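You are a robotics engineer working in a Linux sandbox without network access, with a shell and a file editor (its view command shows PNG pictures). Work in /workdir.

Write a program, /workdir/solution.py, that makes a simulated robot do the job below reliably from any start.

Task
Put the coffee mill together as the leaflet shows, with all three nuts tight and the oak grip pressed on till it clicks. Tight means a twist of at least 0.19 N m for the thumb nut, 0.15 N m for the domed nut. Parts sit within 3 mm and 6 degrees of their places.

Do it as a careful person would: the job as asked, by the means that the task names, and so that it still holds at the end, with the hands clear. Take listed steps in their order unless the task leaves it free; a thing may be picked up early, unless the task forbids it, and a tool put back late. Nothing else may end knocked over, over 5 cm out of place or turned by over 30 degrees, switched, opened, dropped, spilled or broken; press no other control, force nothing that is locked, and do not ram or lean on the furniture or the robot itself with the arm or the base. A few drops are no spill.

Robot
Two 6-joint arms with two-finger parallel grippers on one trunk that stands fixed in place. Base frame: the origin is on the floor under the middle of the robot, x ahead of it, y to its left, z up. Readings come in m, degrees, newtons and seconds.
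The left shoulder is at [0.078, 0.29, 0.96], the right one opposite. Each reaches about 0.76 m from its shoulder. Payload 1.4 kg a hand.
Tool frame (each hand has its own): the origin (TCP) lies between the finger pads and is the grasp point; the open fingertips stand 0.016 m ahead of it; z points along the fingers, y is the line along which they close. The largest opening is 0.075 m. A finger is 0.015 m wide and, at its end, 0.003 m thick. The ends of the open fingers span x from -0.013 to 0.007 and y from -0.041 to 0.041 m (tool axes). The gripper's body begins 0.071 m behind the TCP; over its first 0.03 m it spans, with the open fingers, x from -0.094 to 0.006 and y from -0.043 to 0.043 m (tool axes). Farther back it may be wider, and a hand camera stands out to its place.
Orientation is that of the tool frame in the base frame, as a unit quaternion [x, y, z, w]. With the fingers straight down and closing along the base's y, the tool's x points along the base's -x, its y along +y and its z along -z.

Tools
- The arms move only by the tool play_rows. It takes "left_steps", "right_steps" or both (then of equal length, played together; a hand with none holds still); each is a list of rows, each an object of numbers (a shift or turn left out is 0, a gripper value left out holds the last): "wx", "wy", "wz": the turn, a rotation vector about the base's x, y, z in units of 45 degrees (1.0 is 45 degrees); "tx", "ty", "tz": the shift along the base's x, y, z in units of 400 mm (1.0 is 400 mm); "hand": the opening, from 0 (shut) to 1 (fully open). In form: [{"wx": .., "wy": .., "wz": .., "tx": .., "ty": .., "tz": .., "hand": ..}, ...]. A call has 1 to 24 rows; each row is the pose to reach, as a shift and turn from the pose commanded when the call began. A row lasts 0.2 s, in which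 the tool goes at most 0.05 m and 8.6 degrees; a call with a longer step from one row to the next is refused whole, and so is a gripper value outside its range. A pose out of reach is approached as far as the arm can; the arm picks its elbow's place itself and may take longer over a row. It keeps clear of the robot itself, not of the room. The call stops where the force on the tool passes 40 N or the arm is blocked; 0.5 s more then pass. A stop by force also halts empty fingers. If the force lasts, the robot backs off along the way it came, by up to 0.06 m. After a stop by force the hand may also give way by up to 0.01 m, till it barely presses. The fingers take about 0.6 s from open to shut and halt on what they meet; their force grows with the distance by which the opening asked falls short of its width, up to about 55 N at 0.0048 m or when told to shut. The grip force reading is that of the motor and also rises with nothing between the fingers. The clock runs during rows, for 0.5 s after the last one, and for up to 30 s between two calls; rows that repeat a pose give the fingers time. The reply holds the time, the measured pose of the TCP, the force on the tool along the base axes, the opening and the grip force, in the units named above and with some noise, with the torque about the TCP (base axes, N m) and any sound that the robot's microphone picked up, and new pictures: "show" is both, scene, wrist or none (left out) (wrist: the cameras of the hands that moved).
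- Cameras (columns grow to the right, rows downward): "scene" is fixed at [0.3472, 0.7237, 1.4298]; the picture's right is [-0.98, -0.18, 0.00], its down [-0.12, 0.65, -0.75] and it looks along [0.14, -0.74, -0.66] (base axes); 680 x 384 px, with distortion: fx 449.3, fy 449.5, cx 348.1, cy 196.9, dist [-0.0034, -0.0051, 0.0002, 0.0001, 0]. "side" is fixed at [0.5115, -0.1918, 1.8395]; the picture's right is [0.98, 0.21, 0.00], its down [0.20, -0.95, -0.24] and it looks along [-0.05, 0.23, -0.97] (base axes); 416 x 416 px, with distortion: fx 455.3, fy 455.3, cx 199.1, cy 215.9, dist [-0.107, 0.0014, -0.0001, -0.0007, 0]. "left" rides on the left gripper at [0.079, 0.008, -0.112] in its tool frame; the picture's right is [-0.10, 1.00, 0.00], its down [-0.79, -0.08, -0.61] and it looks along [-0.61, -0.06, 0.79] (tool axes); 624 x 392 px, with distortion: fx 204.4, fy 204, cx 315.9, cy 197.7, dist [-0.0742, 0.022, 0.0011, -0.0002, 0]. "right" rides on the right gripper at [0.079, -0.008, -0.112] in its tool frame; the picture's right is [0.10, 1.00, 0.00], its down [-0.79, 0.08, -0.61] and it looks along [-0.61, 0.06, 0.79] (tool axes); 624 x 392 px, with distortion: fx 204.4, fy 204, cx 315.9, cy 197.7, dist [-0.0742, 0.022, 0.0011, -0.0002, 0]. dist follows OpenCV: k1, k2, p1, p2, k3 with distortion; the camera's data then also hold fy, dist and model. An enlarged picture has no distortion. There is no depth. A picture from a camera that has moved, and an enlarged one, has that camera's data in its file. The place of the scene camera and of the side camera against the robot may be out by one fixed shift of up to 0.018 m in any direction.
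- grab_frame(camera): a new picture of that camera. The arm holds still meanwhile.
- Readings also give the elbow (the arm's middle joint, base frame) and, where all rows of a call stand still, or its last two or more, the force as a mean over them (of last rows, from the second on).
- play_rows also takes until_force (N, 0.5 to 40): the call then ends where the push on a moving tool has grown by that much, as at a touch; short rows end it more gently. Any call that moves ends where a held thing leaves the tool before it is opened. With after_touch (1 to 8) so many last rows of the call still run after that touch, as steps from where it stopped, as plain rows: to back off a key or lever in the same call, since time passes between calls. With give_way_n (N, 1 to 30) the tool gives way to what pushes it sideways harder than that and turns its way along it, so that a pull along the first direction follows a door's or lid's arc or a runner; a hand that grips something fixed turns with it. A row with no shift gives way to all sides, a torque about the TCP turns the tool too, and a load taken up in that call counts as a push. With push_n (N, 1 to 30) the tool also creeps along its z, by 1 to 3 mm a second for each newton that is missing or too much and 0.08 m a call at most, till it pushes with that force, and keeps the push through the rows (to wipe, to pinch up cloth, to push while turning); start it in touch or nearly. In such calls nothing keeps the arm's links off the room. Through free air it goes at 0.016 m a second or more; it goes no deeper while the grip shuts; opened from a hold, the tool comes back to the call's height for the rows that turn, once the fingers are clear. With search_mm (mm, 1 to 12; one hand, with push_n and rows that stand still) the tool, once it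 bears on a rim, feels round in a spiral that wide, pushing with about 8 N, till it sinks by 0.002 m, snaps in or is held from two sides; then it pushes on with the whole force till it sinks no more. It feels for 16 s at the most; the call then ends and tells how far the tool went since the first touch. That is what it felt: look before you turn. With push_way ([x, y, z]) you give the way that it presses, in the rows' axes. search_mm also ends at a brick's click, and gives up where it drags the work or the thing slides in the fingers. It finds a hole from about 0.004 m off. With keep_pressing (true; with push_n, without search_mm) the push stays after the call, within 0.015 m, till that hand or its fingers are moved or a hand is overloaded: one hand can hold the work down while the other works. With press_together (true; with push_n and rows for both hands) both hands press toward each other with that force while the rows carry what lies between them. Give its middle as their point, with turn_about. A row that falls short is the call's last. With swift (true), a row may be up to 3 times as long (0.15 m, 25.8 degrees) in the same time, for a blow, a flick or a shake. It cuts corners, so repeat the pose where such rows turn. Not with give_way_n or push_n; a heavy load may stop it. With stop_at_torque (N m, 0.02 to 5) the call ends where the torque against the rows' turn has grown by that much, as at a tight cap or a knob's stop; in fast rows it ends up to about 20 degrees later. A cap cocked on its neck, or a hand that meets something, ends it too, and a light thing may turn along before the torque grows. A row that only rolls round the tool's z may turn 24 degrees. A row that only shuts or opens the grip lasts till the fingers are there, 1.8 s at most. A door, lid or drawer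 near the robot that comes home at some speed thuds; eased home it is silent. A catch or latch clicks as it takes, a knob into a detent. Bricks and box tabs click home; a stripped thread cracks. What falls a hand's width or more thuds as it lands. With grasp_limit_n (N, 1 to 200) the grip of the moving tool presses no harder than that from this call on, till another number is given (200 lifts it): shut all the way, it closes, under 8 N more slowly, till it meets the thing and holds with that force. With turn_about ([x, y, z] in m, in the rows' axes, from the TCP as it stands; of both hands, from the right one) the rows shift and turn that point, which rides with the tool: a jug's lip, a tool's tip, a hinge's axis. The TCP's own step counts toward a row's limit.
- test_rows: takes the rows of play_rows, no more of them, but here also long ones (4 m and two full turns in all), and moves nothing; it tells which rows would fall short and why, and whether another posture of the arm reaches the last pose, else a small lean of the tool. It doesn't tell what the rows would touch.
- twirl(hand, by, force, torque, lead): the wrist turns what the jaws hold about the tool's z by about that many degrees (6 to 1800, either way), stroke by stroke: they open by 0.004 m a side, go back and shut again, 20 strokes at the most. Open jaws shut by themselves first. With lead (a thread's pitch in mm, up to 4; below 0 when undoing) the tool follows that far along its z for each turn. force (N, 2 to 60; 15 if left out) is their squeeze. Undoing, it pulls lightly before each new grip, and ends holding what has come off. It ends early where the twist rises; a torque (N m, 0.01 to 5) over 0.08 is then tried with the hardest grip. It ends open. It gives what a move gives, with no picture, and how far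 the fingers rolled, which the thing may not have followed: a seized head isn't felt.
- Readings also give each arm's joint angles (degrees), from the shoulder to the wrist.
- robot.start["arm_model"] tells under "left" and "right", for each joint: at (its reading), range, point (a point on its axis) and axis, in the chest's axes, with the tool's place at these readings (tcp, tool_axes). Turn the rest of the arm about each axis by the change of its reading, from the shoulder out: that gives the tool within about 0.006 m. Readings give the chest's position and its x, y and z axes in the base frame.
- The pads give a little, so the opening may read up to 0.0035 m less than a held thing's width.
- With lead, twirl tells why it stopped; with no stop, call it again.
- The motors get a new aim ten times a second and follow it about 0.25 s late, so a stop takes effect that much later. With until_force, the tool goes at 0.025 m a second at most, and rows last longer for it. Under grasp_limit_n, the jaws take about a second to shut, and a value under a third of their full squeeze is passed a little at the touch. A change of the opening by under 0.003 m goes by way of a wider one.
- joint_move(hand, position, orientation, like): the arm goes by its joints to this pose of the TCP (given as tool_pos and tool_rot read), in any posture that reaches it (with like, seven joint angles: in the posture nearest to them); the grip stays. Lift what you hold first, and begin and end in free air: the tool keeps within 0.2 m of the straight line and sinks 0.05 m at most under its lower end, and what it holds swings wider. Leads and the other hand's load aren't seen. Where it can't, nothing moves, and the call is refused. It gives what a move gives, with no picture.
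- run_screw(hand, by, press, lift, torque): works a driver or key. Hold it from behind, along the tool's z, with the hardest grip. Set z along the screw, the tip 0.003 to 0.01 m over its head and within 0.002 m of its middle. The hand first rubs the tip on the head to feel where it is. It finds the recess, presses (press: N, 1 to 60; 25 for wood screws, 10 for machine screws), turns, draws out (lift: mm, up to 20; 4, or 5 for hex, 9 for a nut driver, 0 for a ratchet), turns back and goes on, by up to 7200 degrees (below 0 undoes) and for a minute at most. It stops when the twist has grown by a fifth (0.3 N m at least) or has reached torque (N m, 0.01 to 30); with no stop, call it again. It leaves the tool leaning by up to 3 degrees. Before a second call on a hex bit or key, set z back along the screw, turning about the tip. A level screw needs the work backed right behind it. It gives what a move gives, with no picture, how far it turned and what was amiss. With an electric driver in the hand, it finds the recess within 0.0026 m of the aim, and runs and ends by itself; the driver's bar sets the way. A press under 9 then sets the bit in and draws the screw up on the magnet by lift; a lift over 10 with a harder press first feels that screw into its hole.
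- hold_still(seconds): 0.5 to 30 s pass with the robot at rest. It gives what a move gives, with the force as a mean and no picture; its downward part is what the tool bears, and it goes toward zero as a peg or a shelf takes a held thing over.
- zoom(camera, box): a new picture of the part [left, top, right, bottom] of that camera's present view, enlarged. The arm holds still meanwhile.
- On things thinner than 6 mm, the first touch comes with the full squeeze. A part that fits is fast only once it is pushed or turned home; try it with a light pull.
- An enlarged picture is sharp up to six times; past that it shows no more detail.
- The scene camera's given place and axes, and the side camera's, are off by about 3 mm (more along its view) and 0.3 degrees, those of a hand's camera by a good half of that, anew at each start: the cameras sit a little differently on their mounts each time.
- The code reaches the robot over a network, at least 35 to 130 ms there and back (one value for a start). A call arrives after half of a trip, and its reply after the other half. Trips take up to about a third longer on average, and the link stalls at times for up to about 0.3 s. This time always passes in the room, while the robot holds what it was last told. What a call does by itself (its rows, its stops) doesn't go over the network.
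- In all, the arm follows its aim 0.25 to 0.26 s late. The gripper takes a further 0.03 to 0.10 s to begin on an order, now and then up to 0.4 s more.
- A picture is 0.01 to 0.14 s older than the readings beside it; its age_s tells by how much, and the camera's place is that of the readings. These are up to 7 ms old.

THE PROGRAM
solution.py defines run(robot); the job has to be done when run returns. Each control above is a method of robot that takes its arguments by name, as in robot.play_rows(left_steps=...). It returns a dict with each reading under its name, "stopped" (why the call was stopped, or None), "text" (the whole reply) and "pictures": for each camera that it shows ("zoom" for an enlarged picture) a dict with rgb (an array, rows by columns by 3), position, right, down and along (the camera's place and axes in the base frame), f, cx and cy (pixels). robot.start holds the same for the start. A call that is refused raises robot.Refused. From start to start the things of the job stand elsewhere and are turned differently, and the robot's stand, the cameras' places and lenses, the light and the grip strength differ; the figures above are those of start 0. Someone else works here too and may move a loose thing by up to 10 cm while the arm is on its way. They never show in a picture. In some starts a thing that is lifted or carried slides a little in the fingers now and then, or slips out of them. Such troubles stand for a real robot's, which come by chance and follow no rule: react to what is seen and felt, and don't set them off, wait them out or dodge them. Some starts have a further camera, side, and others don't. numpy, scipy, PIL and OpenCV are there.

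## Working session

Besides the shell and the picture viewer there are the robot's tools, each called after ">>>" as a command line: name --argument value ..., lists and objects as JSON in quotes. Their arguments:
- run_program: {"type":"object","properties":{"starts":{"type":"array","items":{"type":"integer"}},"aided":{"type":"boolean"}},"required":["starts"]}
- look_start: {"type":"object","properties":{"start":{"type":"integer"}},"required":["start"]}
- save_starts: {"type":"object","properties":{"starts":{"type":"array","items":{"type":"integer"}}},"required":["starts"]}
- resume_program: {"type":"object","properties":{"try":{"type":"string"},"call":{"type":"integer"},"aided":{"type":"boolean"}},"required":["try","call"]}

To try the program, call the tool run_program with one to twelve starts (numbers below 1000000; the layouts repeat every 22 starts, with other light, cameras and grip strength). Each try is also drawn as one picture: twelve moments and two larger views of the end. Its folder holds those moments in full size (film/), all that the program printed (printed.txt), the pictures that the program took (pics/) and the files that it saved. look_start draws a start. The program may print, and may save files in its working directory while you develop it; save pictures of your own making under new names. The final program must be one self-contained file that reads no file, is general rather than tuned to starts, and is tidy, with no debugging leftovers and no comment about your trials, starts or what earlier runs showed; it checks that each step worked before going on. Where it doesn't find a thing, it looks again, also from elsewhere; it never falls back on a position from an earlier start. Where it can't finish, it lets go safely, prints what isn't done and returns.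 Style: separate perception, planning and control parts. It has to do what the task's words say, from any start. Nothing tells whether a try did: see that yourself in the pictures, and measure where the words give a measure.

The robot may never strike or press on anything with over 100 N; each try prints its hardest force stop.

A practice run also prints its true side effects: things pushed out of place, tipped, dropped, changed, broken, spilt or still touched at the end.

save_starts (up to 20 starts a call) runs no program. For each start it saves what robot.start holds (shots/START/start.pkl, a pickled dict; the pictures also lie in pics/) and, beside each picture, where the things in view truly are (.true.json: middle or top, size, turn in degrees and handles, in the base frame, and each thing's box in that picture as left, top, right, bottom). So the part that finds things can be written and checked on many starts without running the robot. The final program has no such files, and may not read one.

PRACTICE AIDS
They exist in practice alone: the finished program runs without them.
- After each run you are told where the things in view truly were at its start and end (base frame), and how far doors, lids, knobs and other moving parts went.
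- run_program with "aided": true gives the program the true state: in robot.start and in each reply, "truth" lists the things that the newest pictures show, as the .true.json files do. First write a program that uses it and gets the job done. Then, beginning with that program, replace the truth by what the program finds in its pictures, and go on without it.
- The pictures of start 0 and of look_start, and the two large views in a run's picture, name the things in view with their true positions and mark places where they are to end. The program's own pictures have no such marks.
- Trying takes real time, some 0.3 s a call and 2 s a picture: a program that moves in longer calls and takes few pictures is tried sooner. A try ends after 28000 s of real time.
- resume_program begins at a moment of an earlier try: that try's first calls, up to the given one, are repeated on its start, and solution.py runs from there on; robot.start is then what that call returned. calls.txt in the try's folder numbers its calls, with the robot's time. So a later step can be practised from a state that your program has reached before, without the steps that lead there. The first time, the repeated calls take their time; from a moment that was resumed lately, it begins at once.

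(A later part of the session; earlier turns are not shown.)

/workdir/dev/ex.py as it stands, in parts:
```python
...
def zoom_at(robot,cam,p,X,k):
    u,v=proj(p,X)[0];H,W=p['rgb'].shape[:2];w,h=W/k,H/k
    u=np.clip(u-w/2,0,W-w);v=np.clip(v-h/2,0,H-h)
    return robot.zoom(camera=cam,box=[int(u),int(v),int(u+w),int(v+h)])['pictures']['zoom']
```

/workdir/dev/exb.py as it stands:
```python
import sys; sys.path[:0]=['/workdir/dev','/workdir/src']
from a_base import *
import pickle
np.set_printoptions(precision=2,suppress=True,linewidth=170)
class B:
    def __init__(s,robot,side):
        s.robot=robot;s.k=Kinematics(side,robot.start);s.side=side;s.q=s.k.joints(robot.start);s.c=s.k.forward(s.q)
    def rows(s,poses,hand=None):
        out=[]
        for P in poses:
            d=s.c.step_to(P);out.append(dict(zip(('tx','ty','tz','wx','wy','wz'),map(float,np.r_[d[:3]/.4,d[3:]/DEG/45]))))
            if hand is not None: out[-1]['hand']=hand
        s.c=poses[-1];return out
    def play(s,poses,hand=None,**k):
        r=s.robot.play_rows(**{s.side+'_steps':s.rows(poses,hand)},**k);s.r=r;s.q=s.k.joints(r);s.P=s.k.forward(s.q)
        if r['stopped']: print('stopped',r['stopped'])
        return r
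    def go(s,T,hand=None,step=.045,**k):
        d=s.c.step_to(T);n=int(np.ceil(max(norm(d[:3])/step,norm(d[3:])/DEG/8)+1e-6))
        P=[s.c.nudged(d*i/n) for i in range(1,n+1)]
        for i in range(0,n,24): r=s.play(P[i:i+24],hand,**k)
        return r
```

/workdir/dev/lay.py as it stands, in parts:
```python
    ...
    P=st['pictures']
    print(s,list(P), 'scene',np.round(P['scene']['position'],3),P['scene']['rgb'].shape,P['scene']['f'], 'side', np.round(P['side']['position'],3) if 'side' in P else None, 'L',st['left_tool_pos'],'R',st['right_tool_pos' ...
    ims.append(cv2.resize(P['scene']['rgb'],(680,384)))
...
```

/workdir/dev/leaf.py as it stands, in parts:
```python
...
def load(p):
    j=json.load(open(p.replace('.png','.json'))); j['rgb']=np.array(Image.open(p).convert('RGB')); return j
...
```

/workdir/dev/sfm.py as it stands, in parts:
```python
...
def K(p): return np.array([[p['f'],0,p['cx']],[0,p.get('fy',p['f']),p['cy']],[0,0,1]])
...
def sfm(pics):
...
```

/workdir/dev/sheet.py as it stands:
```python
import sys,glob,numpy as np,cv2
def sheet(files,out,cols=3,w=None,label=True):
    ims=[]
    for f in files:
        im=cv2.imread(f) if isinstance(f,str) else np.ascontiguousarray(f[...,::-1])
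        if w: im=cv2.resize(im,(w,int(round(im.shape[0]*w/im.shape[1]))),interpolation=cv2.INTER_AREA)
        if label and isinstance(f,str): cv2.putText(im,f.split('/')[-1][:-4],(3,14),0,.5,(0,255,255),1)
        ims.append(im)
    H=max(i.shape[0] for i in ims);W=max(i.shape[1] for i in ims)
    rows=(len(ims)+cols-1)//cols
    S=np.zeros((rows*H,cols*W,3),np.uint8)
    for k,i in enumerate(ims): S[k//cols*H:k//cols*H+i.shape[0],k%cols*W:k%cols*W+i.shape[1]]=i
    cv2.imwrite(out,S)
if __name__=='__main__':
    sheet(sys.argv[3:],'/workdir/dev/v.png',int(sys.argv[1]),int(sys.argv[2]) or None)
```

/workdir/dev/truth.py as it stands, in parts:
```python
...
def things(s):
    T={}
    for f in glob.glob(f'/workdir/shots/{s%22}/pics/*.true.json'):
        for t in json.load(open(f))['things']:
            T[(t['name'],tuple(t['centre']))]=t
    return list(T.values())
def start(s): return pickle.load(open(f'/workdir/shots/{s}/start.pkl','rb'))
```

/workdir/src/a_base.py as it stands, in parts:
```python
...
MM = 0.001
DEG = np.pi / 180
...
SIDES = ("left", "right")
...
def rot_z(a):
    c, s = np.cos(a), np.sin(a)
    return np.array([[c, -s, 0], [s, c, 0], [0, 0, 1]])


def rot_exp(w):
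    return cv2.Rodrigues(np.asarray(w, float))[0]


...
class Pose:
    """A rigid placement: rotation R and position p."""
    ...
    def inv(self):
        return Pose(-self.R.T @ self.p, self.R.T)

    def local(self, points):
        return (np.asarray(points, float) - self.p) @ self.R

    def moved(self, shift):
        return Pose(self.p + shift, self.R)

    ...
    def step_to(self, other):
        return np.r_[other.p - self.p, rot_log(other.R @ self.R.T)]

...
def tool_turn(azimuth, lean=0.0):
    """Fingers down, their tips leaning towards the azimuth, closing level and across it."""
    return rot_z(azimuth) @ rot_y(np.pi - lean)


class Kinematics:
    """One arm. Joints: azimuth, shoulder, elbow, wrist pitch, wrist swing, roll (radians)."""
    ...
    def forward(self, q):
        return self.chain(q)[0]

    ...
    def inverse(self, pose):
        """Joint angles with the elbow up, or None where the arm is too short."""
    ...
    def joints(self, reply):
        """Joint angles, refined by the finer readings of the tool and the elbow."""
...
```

```bash
cd /workdir; python3 - <<'EOF'
import pickle,glob,numpy as np
np.set_printoptions(precision=2,suppress=True,linewidth=220)
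L=pickle.load(open(sorted(glob.glob('runs/*'))[-1]+'/d.pkl','rb'))
for j in(4,3,0,2,1):
    c=np.degrees([l[1] for l in L if l[0]==j]);q=np.degrees([l[2] for l in L if l[0]==j])
    print('j',j,'cmd',c[:,j]);print('    q  ',q[:,j]);print('   others step std',np.diff(q,axis=0).std(0),'mean',q.mean(0))
EOF
```

```text
j 4 cmd [ 0.1  0.2  0.3  0.4  0.5  0.6  0.7  0.8  0.9  1.   0.9  0.8  0.7  0.6  0.5  0.4  0.3  0.2  0.1  0.  -0.1 -0.2 -0.3 -0.4 -0.5  0. ]
    q   [0.09 0.09 0.08 0.32 0.32 0.31 0.27 0.35 0.43 0.4  0.4  0.39 0.43 0.44 0.42 0.42 0.41 0.22 0.23 0.23 0.24 0.24 0.12 0.1  0.09 0.1 ]
   others step std [0.06 0.04 0.05 0.08 0.07 0.05] mean [-0.16 -0.26  0.01  0.03  0.27 -0.23]
j 3 cmd [ 0.1  0.2  0.3  0.4  0.5  0.6  0.7  0.8  0.9  1.   0.9  0.8  0.7  0.6  0.5  0.4  0.3  0.2  0.1  0.  -0.1 -0.2 -0.3 -0.4 -0.5  0. ]
    q   [ 0.    0.    0.29  0.29  0.29  0.29  0.59  0.53  0.57  1.13  1.3   1.22  1.22  0.63  0.64  0.62  0.61  0.61  0.61 -0.1   0.03  0.04  0.03 -0.18 -0.17 -0.18]
   others step std [0.04 0.02 0.1  0.24 0.06 0.03] mean [-0.01 -0.18  0.09  0.42  0.09 -0.12]
j 0 cmd [ 0.08  0.16  0.24  0.32  0.4   0.48  0.56  0.64  0.72  0.8   0.72  0.64  0.56  0.48  0.4   0.32  0.24  0.16  0.08  0.   -0.08 -0.16 -0.24 -0.32 -0.4   0.  ]
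    q   [ 0.06 -0.02  0.05  0.05  0.17  0.17  0.24  0.36  0.44  0.44  0.45  0.4   0.43  0.43  0.39  0.34  0.25  0.25  0.19  0.16 -0.04 -0.04 -0.05 -0.04 -0.12  0.11]
   others step std [0.08 0.02 0.03 0.04 0.02 0.06] mean [ 0.2  -0.2   0.31 -0.34 -0.09 -0.08]
j 2 cmd [ 0.12  0.24  0.36  0.48  0.6   0.72  0.84  0.96  1.08  1.2   1.08  0.96  0.84  0.72  0.6   0.48  0.36  0.24  0.12  0.   -0.12 -0.24 -0.36 -0.48 -0.6   0.  ]
    q   [ 0.32  0.06  0.07  0.09  0.1   0.57  0.78  0.97  0.97  0.96  0.97  0.96  0.98  0.96  0.74  0.53  0.52  0.46  0.46  0.45  0.45  0.47 -0.09 -0.38 -0.67 -0.29]
   others step std [0.05 0.04 0.21 0.23 0.04 0.03] mean [ 0.06 -0.06  0.44  0.16 -0.    0.06]
j 1 cmd [ 0.16  0.32  0.48  0.64  0.8   0.96  1.12  1.28  1.44  1.6   1.44  1.28  1.12  0.96  0.8   0.64  0.48  0.32  0.16  0.   -0.16 -0.32 -0.48 -0.64 -0.8   0.  ]
    q   [-0.05 -0.02 -0.    0.04  0.05  0.45  0.48  0.48  0.56  1.29  1.35  1.34  1.35  1.29  1.29  1.31  1.23  1.26  0.88  0.85  0.75  0.7   0.24  0.11  0.08  0.16]
   others step std [0.06 0.21 0.05 0.12 0.04 0.02] mean [ 0.04  0.67  0.01 -0.04 -0.02  0.06]
```

```bash
cd /workdir; cat > solution.py <<'EOF'
import sys; sys.path[:0]=['/workdir/dev']
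from exb import *
def run(robot):
    a=B(robot,'left');T=Pose([.38,.15,.93],tool_turn(-.4,0));a.go(T);q0=a.k.inverse(T);f=open('log.txt','w')
    def rep(name,mk,n=8,**k):
        E=[];Q=[]
        for i in range(n):
            a.play(mk(i),**k);E.append((np.array(a.r['left_tool_pos'])-T.p)*1e3);Q.append((a.q-q0)/DEG)
        print(name,'mean',np.mean(E,0),'std',np.std(E,0),'q',np.mean(Q,0),np.std(Q,0),file=f);print('    ',np.array(E).T.round(1).tolist(),file=f,flush=True)
    up=lambda h:T.moved([0,0,h*MM])
    rep('tiny',lambda i:[up(.02*(i%2))])
    rep('fast',lambda i:[up(15),up(15),up(15),T])
    rep('slow',lambda i:[up(15),up(15)]+[up(h) for h in(12,9,6,4,3,2,1,0)])
    d=np.array([.23,.65,.35,.2,.22,.22])*DEG
    J=lambda s:a.k.forward(q0+d*s*np.array([1,1,-1,1,1,1]))
    rep('dither',lambda i:[J(s*(-1)**i) for s in(3,-2.6,2.2,-1.9,1.6,-1.4,1.2,-1,.8,-.6,0)])
    rep('dither2',lambda i:[J(s*(-1)**i) for s in(2.2,2.2,-1.9,-1.9,1.6,1.6,-1.4,-1.4,1.25,1.25,-1.1,-1.1,1,1,-.9,-.9,0)])
    rep('diag',lambda i:[J(-3),J(-3),J(-3),J(-2),J(-1),J(0),J(.5),J(1)])
    rep('until',lambda i:[up(15),up(15),T],until_force=30)
    rep('hold',lambda i:[up(15),up(15),T,T,T,T,T])
EOF
cat > dev/cal2.py <<'EOF'
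import sys; sys.path[:0]=['dev','src']
from sfm import *; from a_base import *
np.set_printoptions(precision=2,suppress=True,linewidth=190)
for run in('008_start4','008_start5','008_start21'):
    D=pickle.load(open(f'runs/{run}/d.pkl','rb'));o=D['out'];R,C,R0,C0,X,n=pickle.load(open(f'runs/{run}/sfm.pkl','rb'))
    K_={s:Kinematics(s,D['start']) for s in SIDES};it=[(s,r) for s in SIDES for r in o]
    Q=[K_[s].joints(r) for s,r in it];M=[K_[s].forward(q).inv()@Pose(C0[i],R0[i]) for i,((s,r),q) in enumerate(zip(it,Q))]
    print('mount',np.mean([m.p for m in M[:15]],0)*1e3,np.std([m.p for m in M[:15]],0)*1e3)
    def res(x,show=False):
        G=Pose(x[:3]*MM,rot_exp(x[3:6]*DEG));out=[]
        for i,((s,r),q) in enumerate(zip(it,Q)):
            y=x[7:25] if s=='left' else x[25:43]
            T=K_[s].forward(q+y[:6]*DEG)@Pose(y[6:9]*MM,rot_exp(y[9:12]*DEG))@Pose(np.zeros(3))@M[i]
            S=G@Pose((C[i]-[.4,0,1])*(1+x[6]/100),R[i]);S=S.moved([.4,0,1])
            e=T.step_to(S);e=np.r_[e[:3]/MM,e[3:]/DEG]
            if show: print(s,n[i],(q/DEG).round(),e)
            out.append(e/[1,1,1,.2,.2,.2]*min(1,n[i]/60))
        pri=np.tile(np.r_[[3]*6,[5]*3,[3]*3,[1]*6],2)
        return np.r_[np.ravel(out),x[7:]/pri]
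    s=least_squares(res,np.zeros(43),loss='soft_l1');print(run,'gauge',s.x[:7],'\n L',s.x[7:19],'\n R',s.x[25:37],'rms',np.sqrt(np.mean(s.fun[:180]**2)))
    if run[-1]=='4': res(s.x,True)
EOF
python3 dev/cal2.py
```

```text
mount [  78.77    7.88 -111.86] [0.18 0.19 0.14]
008_start4 gauge [-10.3  -13.94   1.54  -0.22   2.97  -0.89   1.3 ] 
 L [-1.47  0.06 -0.36  1.33  0.66 -0.67 -0.49  0.44 -2.9   0.05 -0.11 -0.8 ] 
 R [-1.84  0.05  0.46  5.4   1.09 -1.6   0.16 -0.01 -0.67 -0.44 -0.05 -1.6 ] rms 1.6642165256707273
left 110 [ -9.  10.  90.  81.  -0. -10.] [-0.71 -1.1   0.95 -0.06 -0.1  -0.06]
left 125 [-15.  22.  77.  71.  -1.  -6.] [-0.45  0.11  0.11  0.    0.11  0.25]
left 50 [-26.  20.  82.  78.   0.  34.] [ 0.5  -0.93  0.66  0.08  0.04  0.07]
left 21 [-28.  27.  71.  79.   3.  46.] [-0.   -0.15 -1.01 -0.03 -0.26  0.13]
left 49 [  4.   9. 100.  71.  -0. -30.] [-0.26  1.13  1.83 -0.14  0.07 -0.55]
left 51 [ -2.  19.  86.  74.   0. -61.] [0.75 0.05 1.75 0.15 0.   0.01]
left 124 [-7. 16. 87. 44. -4. -6.] [-0.56  0.21 -2.42 -0.01 -0.14  0.25]
left 78 [-10.  46.  37.  67.   5.   8.] [ 2.45 -0.61  0.81  0.17  0.34  0.14]
left 176 [-23.  25.  79.  62. -20.   3.] [ 0.31  0.14 -0.41 -0.03  0.17 -0.06]
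left 123 [ 8. 23. 80. 64. 21.  3.] [ 0.37 -0.44 -0.11  0.27  0.01 -0.07]
left 74 [19. 20. 83. 68.  3. 18.] [ 0.14  0.67 -0.9  -0.32 -0.01 -0.19]
left 38 [-12.   9. 104.  76.   0.  -2.] [-0.67  0.43 -0.02 -0.13 -0.38 -0.15]
left 64 [-31.  27.  80.  73.   0.  -1.] [-0.34  0.02 -0.98 -0.1  -0.11  0.11]
left 128 [ -8.  12. 100.  48.   0.   2.] [-0.36 -0.28  0.1   0.1   0.09  0.05]
left 112 [-9. 10. 90. 81. -0. -9.] [ 0.06  0.62  0.08 -0.1  -0.15  0.01]
right 118 [ 9. 11. 89. 81.  0.  9.] [-0.82  0.59 -1.46 -0.07 -0.23 -0.03]
right 158 [15. 23. 75. 72.  1.  6.] [-1.9  -0.53 -0.26  0.08  0.12 -0.21]
right 18 [ 26.  20.  82.  78.  -0. -34.] [ 0.84  0.81 -0.88  0.1  -0.13 -0.28]
right 22 [ 28.  27.  71.  79.  -3. -46.] [-0.22  0.1  -0.56  0.07 -0.18 -0.36]
right 31 [ -5.   9. 100.  72.  -0.  30.] [-0.56 -1.61 -0.41  0.34 -0.29  0.37]
right 20 [ 2. 19. 86. 74. -0. 62.] [ 3.68  3.16  0.38 -0.35  0.62  0.08]
right 114 [ 7. 16. 87. 43.  5.  6.] [-0.42 -0.28  0.27  0.    0.41 -0.14]
right 42 [10. 46. 36. 67. -5. -8.] [-10.02  -1.83 -16.82  -0.66   3.89   0.02]
right 101 [22. 25. 78. 63. 19. -3.] [ 2.63  0.17  3.79  0.36 -0.26  0.08]
right 152 [ -9.  23.  80.  63. -21.  -4.] [-0.64  0.08  1.3  -0.23  0.03  0.08]
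right 112 [-19.  21.  82.  68.  -3. -18.] [ 0.79  0.72  1.15  0.12 -0.1   0.1 ]
right 43 [ 12.  10. 104.  76.  -0.   2.] [ 2.54 -0.28  0.33  0.17 -0.01  0.1 ]
right 22 [31. 27. 80. 73. -0.  1.] [ 0.58  0.78 -1.17 -0.06 -0.02 -0.21]
right 133 [  8.  12. 101.  48.  -0.  -2.] [ 0.14  0.07 -0.49 -0.09  0.14  0.07]
right 121 [ 9. 11. 89. 81.  0.  9.] [ 0.72  0.1  -1.8   0.01 -0.1  -0.04]
mount [  79.14    7.54 -112.09] [0.22 0.16 0.16]
008_start5 gauge [-7.73 16.09  3.15  0.3   2.39  0.69 -0.67] 
 L [ 3.34  0.63 -0.54  6.21  1.37 -0.72 -4.79 -0.39  1.64  0.39  0.02 -0.6 ] 
 R [ 2.1   0.03 -0.79  0.46  0.13  1.76 -0.77  2.83 -2.14 -0.09 -0.05  0.87] rms 1.511531065166287
mount [  78.92    7.91 -112.08] [0.23 0.12 0.1 ]
008_start21 gauge [-9.42 -2.56  0.4  -0.31  3.17 -0.52 -0.16] 
 L [-0.4   0.73 -0.46  2.09  0.2  -0.16  0.62  0.51 -1.55  0.14 -0.02 -0.3 ] 
 R [-1.76  0.99 -0.28  3.69 -0.83  2.09  0.9   2.17 -4.09 -0.14  0.    1.27] rms 1.571956063127181
```

>>> run_program --starts '[4]' --aided true

```text
start 4: the program ran to its end; ended at 140 s after 65 calls; force stops 0; side effects: none; picture: runs/010_start4/film.png
truly, at the start (base frame, m): mill box middle [0.451, 0.144, 0.816], turned -89.0 degrees; grounds drawer middle [0.352, 0.293, 0.763], turned -87.0 degrees; ring burr middle [0.587, 0.241, 0.75], turned 130.0 degrees; burr spindle middle [0.584, 0.059, 0.82], turned -94.0 degrees; copper hopper middle [0.52, 0.394, 0.76], turned 71.0 degrees; iron bridge middle [0.5, -0.168, 0.748], turned -150.0 degrees; coil spring middle [0.337, -0.068, 0.748], turned -129.0 degrees; grind wheel middle [0.349, 0.017, 0.746], turned 73.0 degrees; nylon collar middle [0.289, -0.09, 0.745], turned -78.0 degrees; iron crank middle [0.51, -0.051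, 0.757], turned -106.0 degrees; long brass spacer middle [0.443, 0.024, 0.761], turned 150.0 degrees; long brass spacer middle [0.644, 0.099, 0.761], turned 75.0 degrees; domed nut middle [0.43, -0.065, 0.751], turned -6.0 degrees; oak grip middle [0.628, 0.343, 0.758], turned 112.0 degrees; thumb nut middle [0.763, 0.058, 0.746], turned 154.0 degrees; thumb nut middle [0.658, -0.04, 0.746], turned 150.0 degrees
truly, at the end (base frame, m): mill box middle [0.451, 0.144, 0.816], turned -89.0 degrees; grounds drawer middle [0.352, 0.293, 0.763], turned -87.0 degrees; ring burr middle [0.587, 0.241, 0.75], turned 130.0 degrees; burr spindle middle [0.584, 0.059, 0.82], turned -94.0 degrees; copper hopper middle [0.52, 0.394, 0.76], turned 71.0 degrees; iron bridge middle [0.5, -0.168, 0.748], turned -150.0 degrees; coil spring middle [0.337, -0.068, 0.748], turned -129.0 degrees; grind wheel middle [0.349, 0.017, 0.746], turned 73.0 degrees; nylon collar middle [0.289, -0.09, 0.745], turned -78.0 degrees; iron crank middle [0.51, -0.051, 0.757], turned -106.0 degrees; long brass spacer middle [0.443, 0.024, 0.761], turned 150.0 degrees; long brass spacer middle [0.644, 0.099, 0.761], turned 75.0 degrees; domed nut middle [0.43, -0.065, 0.751], turned -6.0 degrees; oak grip middle [0.628, 0.343, 0.758], turned 112.0 degrees; thumb nut middle [0.763, 0.058, 0.746], turned 154.0 degrees; thumb nut middle [0.658, -0.04, 0.746], turned 150.0 degrees
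```

```bash
cd /workdir; cat $(ls -d runs/* | tail -1)/log.txt
```

```text
tiny mean [-2.64 -1.4   2.5 ] std [0.1 0.  0. ] q [-0.24 -0.61  0.34  0.13  0.18 -0.44] [0.01 0.01 0.02 0.01 0.03 0.  ]
     [[-2.8, -2.7, -2.7, -2.7, -2.6, -2.6, -2.5, -2.5], [-1.4, -1.4, -1.4, -1.4, -1.4, -1.4, -1.4, -1.4], [2.5, 2.5, 2.5, 2.5, 2.5, 2.5, 2.5, 2.5]]
fast mean [ 0.64 -1.27  3.45] std [0.57 0.6  0.95] q [-0.07 -0.52 -0.13 -0.07  0.11 -0.2 ] [0.08 0.09 0.16 0.1  0.01 0.1 ]
     [[0.3, -0.1, 0.9, 1.3, 1.5, 0.8, 0.6, -0.2], [-2.7, -1.1, -1.4, -1.0, -1.3, -0.8, -0.6, -1.3], [4.1, 3.5, 4.4, 4.8, 3.8, 2.0, 2.5, 2.5]]
slow mean [ 0.41 -0.96  3.29] std [0.33 0.19 0.64] q [-0.04 -0.44 -0.19  0.06  0.12 -0.14] [0.02 0.02 0.14 0.11 0.01 0.01]
     [[0.4, 0.8, 0.9, 0.3, 0.2, 0.3, 0.6, -0.2], [-1.0, -1.1, -1.2, -1.2, -0.7, -0.8, -0.7, -1.0], [3.6, 3.9, 3.9, 2.4, 2.2, 3.4, 3.9, 3.0]]
dither mean [-0.54  0.25 -0.46] std [0.57 0.34 0.66] q [-0.01  0.05  0.05  0.07 -0.01 -0.03] [0.03 0.12 0.12 0.08 0.07 0.05]
     [[-0.8, 0.7, -1.3, -0.4, -0.2, -0.5, -1.0, -0.8], [0.3, -0.2, 0.7, 0.7, 0.1, -0.2, 0.1, 0.5], [-1.3, -0.2, -0.5, 1.1, -0.8, -0.8, -0.5, -0.7]]
dither2 mean [-0.59  0.19 -0.99] std [0.48 0.31 0.41] q [-0.01  0.11  0.09  0.03  0.04  0.05] [0.05 0.11 0.15 0.15 0.11 0.12]
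     [[-1.0, 0.2, -0.3, -1.0, -0.5, -1.3, -0.1, -0.7], [0.1, 0.0, 0.4, 0.4, -0.1, 0.1, -0.2, 0.8], [-0.9, -0.9, -1.0, -1.6, -0.9, -1.1, -1.4, -0.1]]
diag mean [-0.9   0.25 -0.43] std [0.52 0.29 0.71] q [ 0.   -0.04  0.18  0.02  0.   -0.15] [0.04 0.09 0.16 0.06 0.08 0.09]
     [[-1.6, 0.1, -0.5, -0.5, -1.3, -1.2, -1.2, -1.0], [0.5, -0.2, 0.2, -0.1, 0.2, 0.7, 0.5, 0.2], [-1.6, -0.3, 0.8, 0.3, -0.6, -0.7, -1.1, -0.2]]
until mean [-0.13 -0.59  1.76] std [0.6  0.36 0.73] q [-0.1  -0.14 -0.22  0.22 -0.08 -0.23] [0.09 0.02 0.19 0.12 0.04 0.01]
     [[-0.3, -0.3, -1.1, -0.9, 0.6, 0.4, 0.5, 0.1], [-0.4, -0.8, -1.2, -0.9, -0.4, -0.7, -0.3, 0.0], [2.0, 1.3, 0.9, 0.7, 2.3, 2.8, 2.6, 1.5]]
hold mean [ 1.04 -0.54  2.  ] std [0.52 0.25 0.67] q [-0.03 -0.13 -0.33  0.1  -0.09 -0.15] [0.04 0.01 0.16 0.09 0.01 0.04]
     [[0.7, 1.0, 0.8, 1.3, 0.9, 1.7, 1.8, 0.1], [-0.7, -1.0, -0.5, -0.8, -0.3, -0.3, -0.3, -0.4], [1.8, 3.2, 1.8, 1.9, 1.8, 2.4, 2.4, 0.7]]
```

```bash
cd /workdir; cat > dev/cal3.py <<'EOF'
import sys; sys.path[:0]=['dev','src']
from sfm import *; from a_base import *
np.set_printoptions(precision=2,suppress=True,linewidth=190)
for run in('008_start4','008_start5','008_start21'):
    D=pickle.load(open(f'runs/{run}/d.pkl','rb'));o=D['out'];R,C,R0,C0,X,n=pickle.load(open(f'runs/{run}/sfm.pkl','rb'))
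    K_={s:Kinematics(s,D['start']) for s in SIDES};it=[(s,r) for s in SIDES for r in o]
    Q=[K_[s].joints(r) for s,r in it];M=[K_[s].forward(q).inv()@Pose(C0[i],R0[i]) for i,((s,r),q) in enumerate(zip(it,Q))]
    def res(x,show=False):
        G=Pose(x[:3]*MM,rot_exp(x[3:6]*DEG));out=[]
        for i,((s,r),q) in enumerate(zip(it,Q)):
            y=x[7:25] if s=='left' else x[25:43]
            F=K_[s].forward(q)
            T=Pose(K_[s].forward(q+y[12:18]*DEG).p,K_[s].forward(q+y[:6]*DEG).R)@Pose(y[6:9]*MM,rot_exp(y[9:12]*DEG))@M[i]
            S=G@Pose((C[i]-[.4,0,1])*(1+x[6]/100),R[i]);S=S.moved([.4,0,1])
            e=T.step_to(S);e=np.r_[e[:3]/MM,e[3:]/DEG]
            raw=F.step_to(S@M[i].inv())
            if show: print(s[0],n[i],(q/DEG).round(),e.round(1),'raw',(raw[:3]/MM).round(1),raw[3:]/DEG)
            out.append(e/[1,1,1,.2,.2,.2]*min(1,n[i]/60))
        pri=np.tile(np.r_[3,.01,.01,3,3,3,[2]*3,[.2]*3,[.5]*6],2)
        return np.r_[np.ravel(out),x[7:]/pri]
    s=least_squares(res,np.zeros(43),loss='soft_l1');print(run,'gauge',s.x[:7],'\n L',s.x[7:25],'\n R',s.x[25:43],'med',np.median(abs(s.fun[:180])))
    if run[-1]=='5': res(s.x,True)
EOF
python3 dev/cal3.py
```

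```text
008_start4 gauge [ -8.97 -12.1   -0.63  -0.19   2.81  -0.66   1.22] 
 L [-1.08  0.    0.    0.8   0.6  -1.3  -0.08 -0.1  -2.4   0.06 -0.04 -0.01 -1.17 -0.08  0.17  0.67  0.66 -0.  ] 
 R [-1.57  0.    0.    5.72  0.77 -3.15  1.07 -1.87  0.13 -0.12 -0.01 -0.01 -1.64  0.19  0.6   4.48  0.61 -0.07] med 0.41772907471895127
008_start5 gauge [-7.17 15.13  0.45  0.23  2.26  0.49 -0.31] 
 L [ 2.93  0.    0.    6.09  1.69 -1.53 -1.95 -0.67  1.48  0.1   0.05 -0.01  2.66  0.47  0.14  4.55  0.03 -0.03] 
 R [ 1.85 -0.   -0.   -0.46  0.15  2.55 -0.39  3.51 -1.91 -0.03 -0.01  0.01  1.8  -0.1  -0.19  0.02 -0.11  0.08] med 0.4072104420776541
l 69 [-9. 10. 89. 81.  0. -9.] [-0.7 -0.3  0.2 -0.1 -0.3  0. ] raw [-15.2  13.6   0.7] [-0.96  6.06  4.58]
l 154 [-15.  23.  76.  71.  -1.  -6.] [-0.4  0.2 -0.   0.2  0.2  0. ] raw [-13.9  20.6  -4.2] [-0.31  6.63  4.26]
l 21 [-26.  20.  82.  79.   0.  33.] [-1.1 -0.4 -0.9 -0.   0.1  0.1] raw [-13.4  19.3  -1.6] [1.03 6.46 4.64]
l 13 [-28.  27.  71.  79.   3.  46.] [-2.   0.5 -0.3 -0.   0.1  0.1] raw [-12.9  22.7  -3. ] [1.23 6.51 4.55]
l 39 [  4.   8. 100.  72.   0. -30.] [ 1.1  0.7  1.1 -0.3 -0.2 -0.2] raw [-16.1  10.7   1. ] [-2.56  5.72  4.37]
l 31 [ -2.  19.  86.  74.   0. -61.] [ 0.3  2.5  1.2  0.1 -0.1  0. ] raw [-15.8  19.5  -1. ] [-1.61  5.91  4.58]
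l 107 [-7. 16. 86. 44. -5. -7.] [ 0.   1.6 -1.   0.1  0.4 -0. ] raw [-14.5  22.9 -13.4] [-1.63  6.61  3.3 ]
l 43 [-10.  45.  38.  66.   5.   9.] [ -7.4   1.3 -15.1   0.5   3.5   0.1] raw [-23.9  27.3 -33.6] [-0.78 10.05  3.63]
l 162 [-22.  25.  78.  64. -19.   3.] [ 2.8 -0.2  3.7 -0.4 -0.5 -0.2] raw [-8.3 22.4 -0.5] [-0.25  5.5   3.86]
l 97 [ 8. 23. 80. 64. 21.  4.] [ 0.7 -0.8  2.5  0.1  0.1 -0. ] raw [-16.4  12.9  -2.1] [-2.99  6.38  3.98]
l 71 [18. 21. 82. 68.  3. 18.] [ 1.2 -0.4 -0.  -0.3  0.   0.1] raw [-21.1   7.1  -3.5] [-4.27  5.29  4.36]
l 45 [-12.  10. 104.  77.   0.  -2.] [-0.2 -0.1 -0.3 -0.1 -0.4 -0. ] raw [-14.2  12.1   3.6] [-0.37  5.94  4.79]
l 20 [-31.  27.  80.  73.   0.  -2.] [ 0.   1.   0.   0.   0.1 -0.1] raw [-8.3 22.9 -0.6] [1.57 6.37 4.49]
l 131 [ -8.  13. 100.  48.   0.   2.] [-0.1 -0.6 -0.6  0.2  0.2 -0. ] raw [-16.5  17.3  -7.6] [-1.26  6.61  3.89]
l 73 [-9. 11. 89. 81. -0. -9.] [-0.3  0.4 -0.6 -0.  -0.3  0.1] raw [-14.8  14.4   0.2] [-0.9   6.03  4.65]
r 79 [ 9. 10. 90. 81. -0.  9.] [ 0.7 -1.   0.5  0.1 -0.2  0.1] raw [ 0.3 11.5  3.8] [ 0.04 -0.68 -0.65]
r 129 [15. 22. 77. 71.  1.  5.] [-0.3  0.3  0.3 -0.1  0.  -0.1] raw [-3.5 15.3  3.6] [ 0.4  -0.37 -0.78]
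r 43 [ 26.  20.  82.  78.   0. -33.] [-2.2  1.9 -1.1 -0.2 -0.2 -0.2] raw [-7.9 13.6  1.9] [-0.08 -0.68 -0.92]
r 25 [ 28.  27.  71.  79.  -3. -46.] [-0.3 -4.1 -2.1  0.2 -0.1  0. ] raw [-8.3  8.6  1.4] [ 0.37 -0.33 -0.7 ]
r 22 [ -4.   8. 100.  72.   0.  30.] [-1.7  4.9 -2.8 -0.2 -0.6 -0.1] raw [ 2.3 15.9  1.1] [-0.35 -1.03 -0.78]
r 27 [ 2. 19. 86. 74. -0. 61.] [ 0.7  4.1  0.3 -0.4 -0.2 -0.3] raw [ 3.  15.5  4.1] [-0.47 -0.65 -1.02]
r 51 [ 7. 16. 86. 44.  5.  7.] [ 0.7 -0.2  1.6  0.   0.4 -0.1] raw [-1.6 17.4  4.3] [ 1.45 -0.08 -0.41]
r 73 [10. 46. 36. 67. -4. -8.] [-0.6  0.  -0.8  0.1  0.1 -0.1] raw [-5.4 19.5  2.9] [ 1.28  0.03 -0.57]
r 108 [22. 25. 79. 61. 20. -3.] [-0.6  0.3 -0.3 -0.   0.2  0.1] raw [-5.1 17.   1.4] [ 0.96 -0.81 -0.39]
r 125 [ -9.  23.  80.  63. -21.  -3.] [0.2 0.4 0.5 0.1 0.  0.2] raw [ 0.4 16.   5.2] [ 0.61  0.43 -0.33]
r 21 [-19.  21.  83.  67.  -3. -18.] [ 1.  -3.2 -0.7  0.5 -0.2  0.2] raw [ 5.7 12.5  3.1] [ 0.73 -0.58 -0.5 ]
r 40 [ 12.   9. 104.  77.  -0.   1.] [ 0.5 -1.  -1.6  0.  -0.6  0.1] raw [ 1.  10.2  1.8] [-0.42 -1.2  -0.58]
r 19 [31. 27. 79. 74. -0.  1.] [ 0.3 -1.4  0.2 -0.2 -0.2  0. ] raw [-6.  11.5  3.4] [-0.06 -0.63 -0.7 ]
r 122 [  8.  12. 101.  48.  -0.  -2.] [-0.8 -0.   0.9 -0.1  0.1  0. ] raw [-2.7 15.1  4.1] [ 0.71 -0.25 -0.56]
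r 68 [ 9. 10. 90. 81.  0.  9.] [ 1.  -1.2 -0.1  0.1 -0.1  0. ] raw [ 0.6 11.3  3.2] [-0.   -0.64 -0.69]
008_start21 gauge [-8.82 -2.72 -0.93 -0.29  2.95 -0.46 -0.09] 
 L [-0.18  0.    0.    2.14  0.18 -0.3   1.05  0.38 -1.41  0.12  0.02 -0.   -0.35  0.42  0.16  1.28  0.24  0.02] 
 R [-1.5   0.    0.    4.13 -0.87  3.55  1.25  3.69 -3.48 -0.07  0.05  0.01 -1.68  0.76  0.15  2.99 -0.49  0.09] med 0.4284348088617884
```

```bash
cd /workdir; cat > dev/cal4.py <<'EOF'
import sys; sys.path[:0]=['dev','src']
from sfm import *; from a_base import *; from truth import things; from sheet import sheet
run='008_start5'
D=pickle.load(open(f'runs/{run}/d.pkl','rb'));o=D['out'];R,C,R0,C0,X,n=pickle.load(open(f'runs/{run}/sfm.pkl','rb'))
pics=[r['pictures'][s] for s in SIDES for r in o]
T=np.array([[*t['centre'][:2],t['foot_top_z'][1]] for t in things(5) if max(t['size'])<.06])
G=Pose(np.array([-7.17,15.13,.45])*MM,rot_exp(np.array([.23,2.26,.49])*DEG));ims=[]
for i in(1,13,16,28):
    im=cv2.resize(pics[i]['rgb'],None,fx=1.5,fy=1.5)
    for P,col in((Pose(C[i],R[i]),(255,0,0)),((G@Pose(C[i]-[.4,0,1],R[i])).moved([.4,0,1]),(0,255,255))):
        c=P.local(T);c=c[(c[:,2]>.05)&(np.hypot(c[:,0],c[:,1])<1.8*c[:,2])]
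        for u,v in cv2.projectPoints(c,np.zeros(3),np.zeros(3),K(pics[i]),pics[i]['dist'])[0][:,0]: cv2.circle(im,(int(u*1.5),int(v*1.5)),2,col,-1)
    ims.append(im[:400])
sheet(ims,'dev/v.png',2)
EOF
python3 dev/cal4.py
```

```text
(no output)
```

View /workdir/dev/v.png

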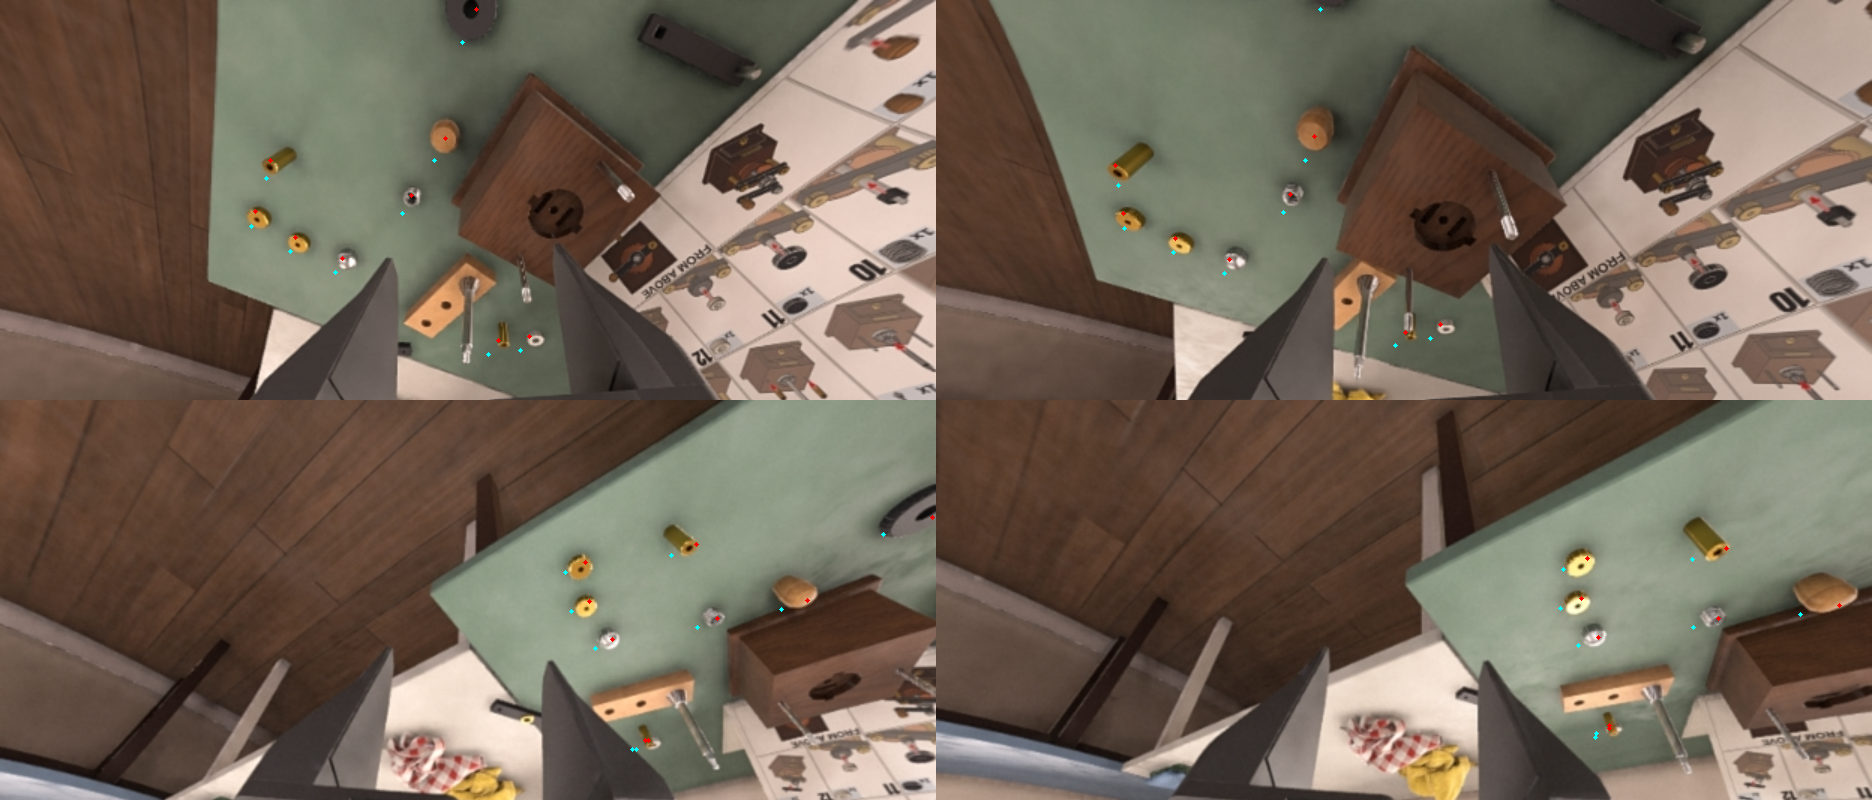

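```bash
cd /workdir; cat > solution.py <<'EOF'
import sys; sys.path[:0]=['/workdir/dev']
from exb import *
from ex import zoom_at
def run(robot):
    L=B(robot,'left');R=B(robot,'right');out=[]
    R.go(Pose([.36,-.12,.93],rot_z(90*DEG)@tool_turn(0,50*DEG)),hand=0)
    for az,hand in((0,1),(-90,1),(-100,0),(90,1),(0,0),(45,.3)):
        L.go(Pose([.36,.12,.92],tool_turn(az*DEG,0)),hand=hand);L.play([L.c]*4,hand=hand)
        r=robot.grab_frame(camera='right');p=r['pictures']['right'];out.append(('R',p,L.q,L.r['left_opening']))
        out.append(('Rz',robot.zoom(camera='right',box=[160,90,472,286])['pictures']['zoom'],L.q,L.r['left_opening']))
        for cam in('scene',):
            out.append((cam,zoom_at(robot,cam,robot.start['pictures'][cam],L.P.p+[0,0,.06],3),L.q,L.r['left_opening']))
        out.append(('own',robot.zoom(camera='left',box=[160,120,472,316])['pictures']['zoom'],L.q,L.r['left_opening']))
    pickle.dump(out,open('d.pkl','wb'))
EOF
python3 - <<'EOF'
import sys; sys.path[:0]=['/workdir/dev']
from exb import *; from truth import *
k=Kinematics('right',start(0));print(k.inverse(Pose([.36,-.12,.93],rot_z(90*DEG)@tool_turn(0,50*DEG)))/DEG,k.low/DEG,k.high/DEG)
EOF
```

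```text
[ 15.1    6.51 116.    40.24 -47.7  -67.22] [-148.  -88.    2.  -88.  -88. -118.] [173. 118. 175.  88.  88. 118.]
```

>>> run_program --starts '[0]' --aided true

```text
start 0: the program ran to its end; ended at 23 s after 37 calls; force stops 0; side effects: none; picture: runs/011_start0/film.png
truly, at the start (base frame, m): mill box middle [0.532, 0.122, 0.816], turned -94.0 degrees; grounds drawer middle [0.43, 0.301, 0.763], turned -89.0 degrees; ring burr middle [0.348, 0.128, 0.75], turned 162.0 degrees; burr spindle middle [0.637, -0.083, 0.82], turned -84.0 degrees; copper hopper middle [0.642, 0.331, 0.76], turned -80.0 degrees; iron bridge middle [0.546, -0.095, 0.748], turned -93.0 degrees; coil spring middle [0.411, -0.045, 0.748], turned 158.0 degrees; grind wheel middle [0.656, 0.038, 0.746], turned 3.0 degrees; nylon collar middle [0.5, -0.194, 0.745], turned -66.0 degrees; iron crank middle [0.406, 0.14, 0.757], turned -91.0 degrees; long brass spacer middle [0.565, 0.007, 0.761], turned -93.0 degrees; long brass spacer middle [0.445, -0.212, 0.761], turned -110.0 degrees; domed nut middle [0.448, -0.108, 0.751], turned 55.0 degrees; oak grip middle [0.678, 0.219, 0.758], turned 115.0 degrees; thumb nut middle [0.403, 0.04, 0.746], turned -15.0 degrees; thumb nut middle [0.448, -0.16, 0.746], turned 114.0 degrees
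truly, at the end (base frame, m): mill box middle [0.532, 0.122, 0.816], turned -94.0 degrees; grounds drawer middle [0.43, 0.301, 0.763], turned -89.0 degrees; ring burr middle [0.348, 0.128, 0.75], turned 162.0 degrees; burr spindle middle [0.637, -0.083, 0.82], turned -84.0 degrees; copper hopper middle [0.642, 0.331, 0.76], turned -80.0 degrees; iron bridge middle [0.546, -0.095, 0.748], turned -93.0 degrees; coil spring middle [0.411, -0.045, 0.748], turned 158.0 degrees; grind wheel middle [0.656, 0.038, 0.746], turned 3.0 degrees; nylon collar middle [0.5, -0.194, 0.745], turned -66.0 degrees; iron crank middle [0.406, 0.14, 0.757], turned -91.0 degrees; long brass spacer middle [0.565, 0.007, 0.761], turned -93.0 degrees; long brass spacer middle [0.445, -0.212, 0.761], turned -110.0 degrees; domed nut middle [0.448, -0.108, 0.751], turned 55.0 degrees; oak grip middle [0.678, 0.219, 0.758], turned 115.0 degrees; thumb nut middle [0.403, 0.04, 0.746], turned -15.0 degrees; thumb nut middle [0.448, -0.16, 0.746], turned 114.0 degrees
```

```bash
cd /workdir; python3 - <<'EOF'
import sys,pickle,glob; sys.path.insert(0,'dev')
from sheet import sheet
d=sorted(glob.glob('runs/*'))[-1]
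o=pickle.load(open(d+'/d.pkl','rb'));print(d,[x[3] for x in o[::4]])
sheet([x[1]['rgb'] for x in o if x[0]!='Rz'][:15],'dev/v.png',3)
EOF
```

```text
runs/011_start0 [0.075, 0.075, 0.0, 0.075, 0.0, 0.022]
```

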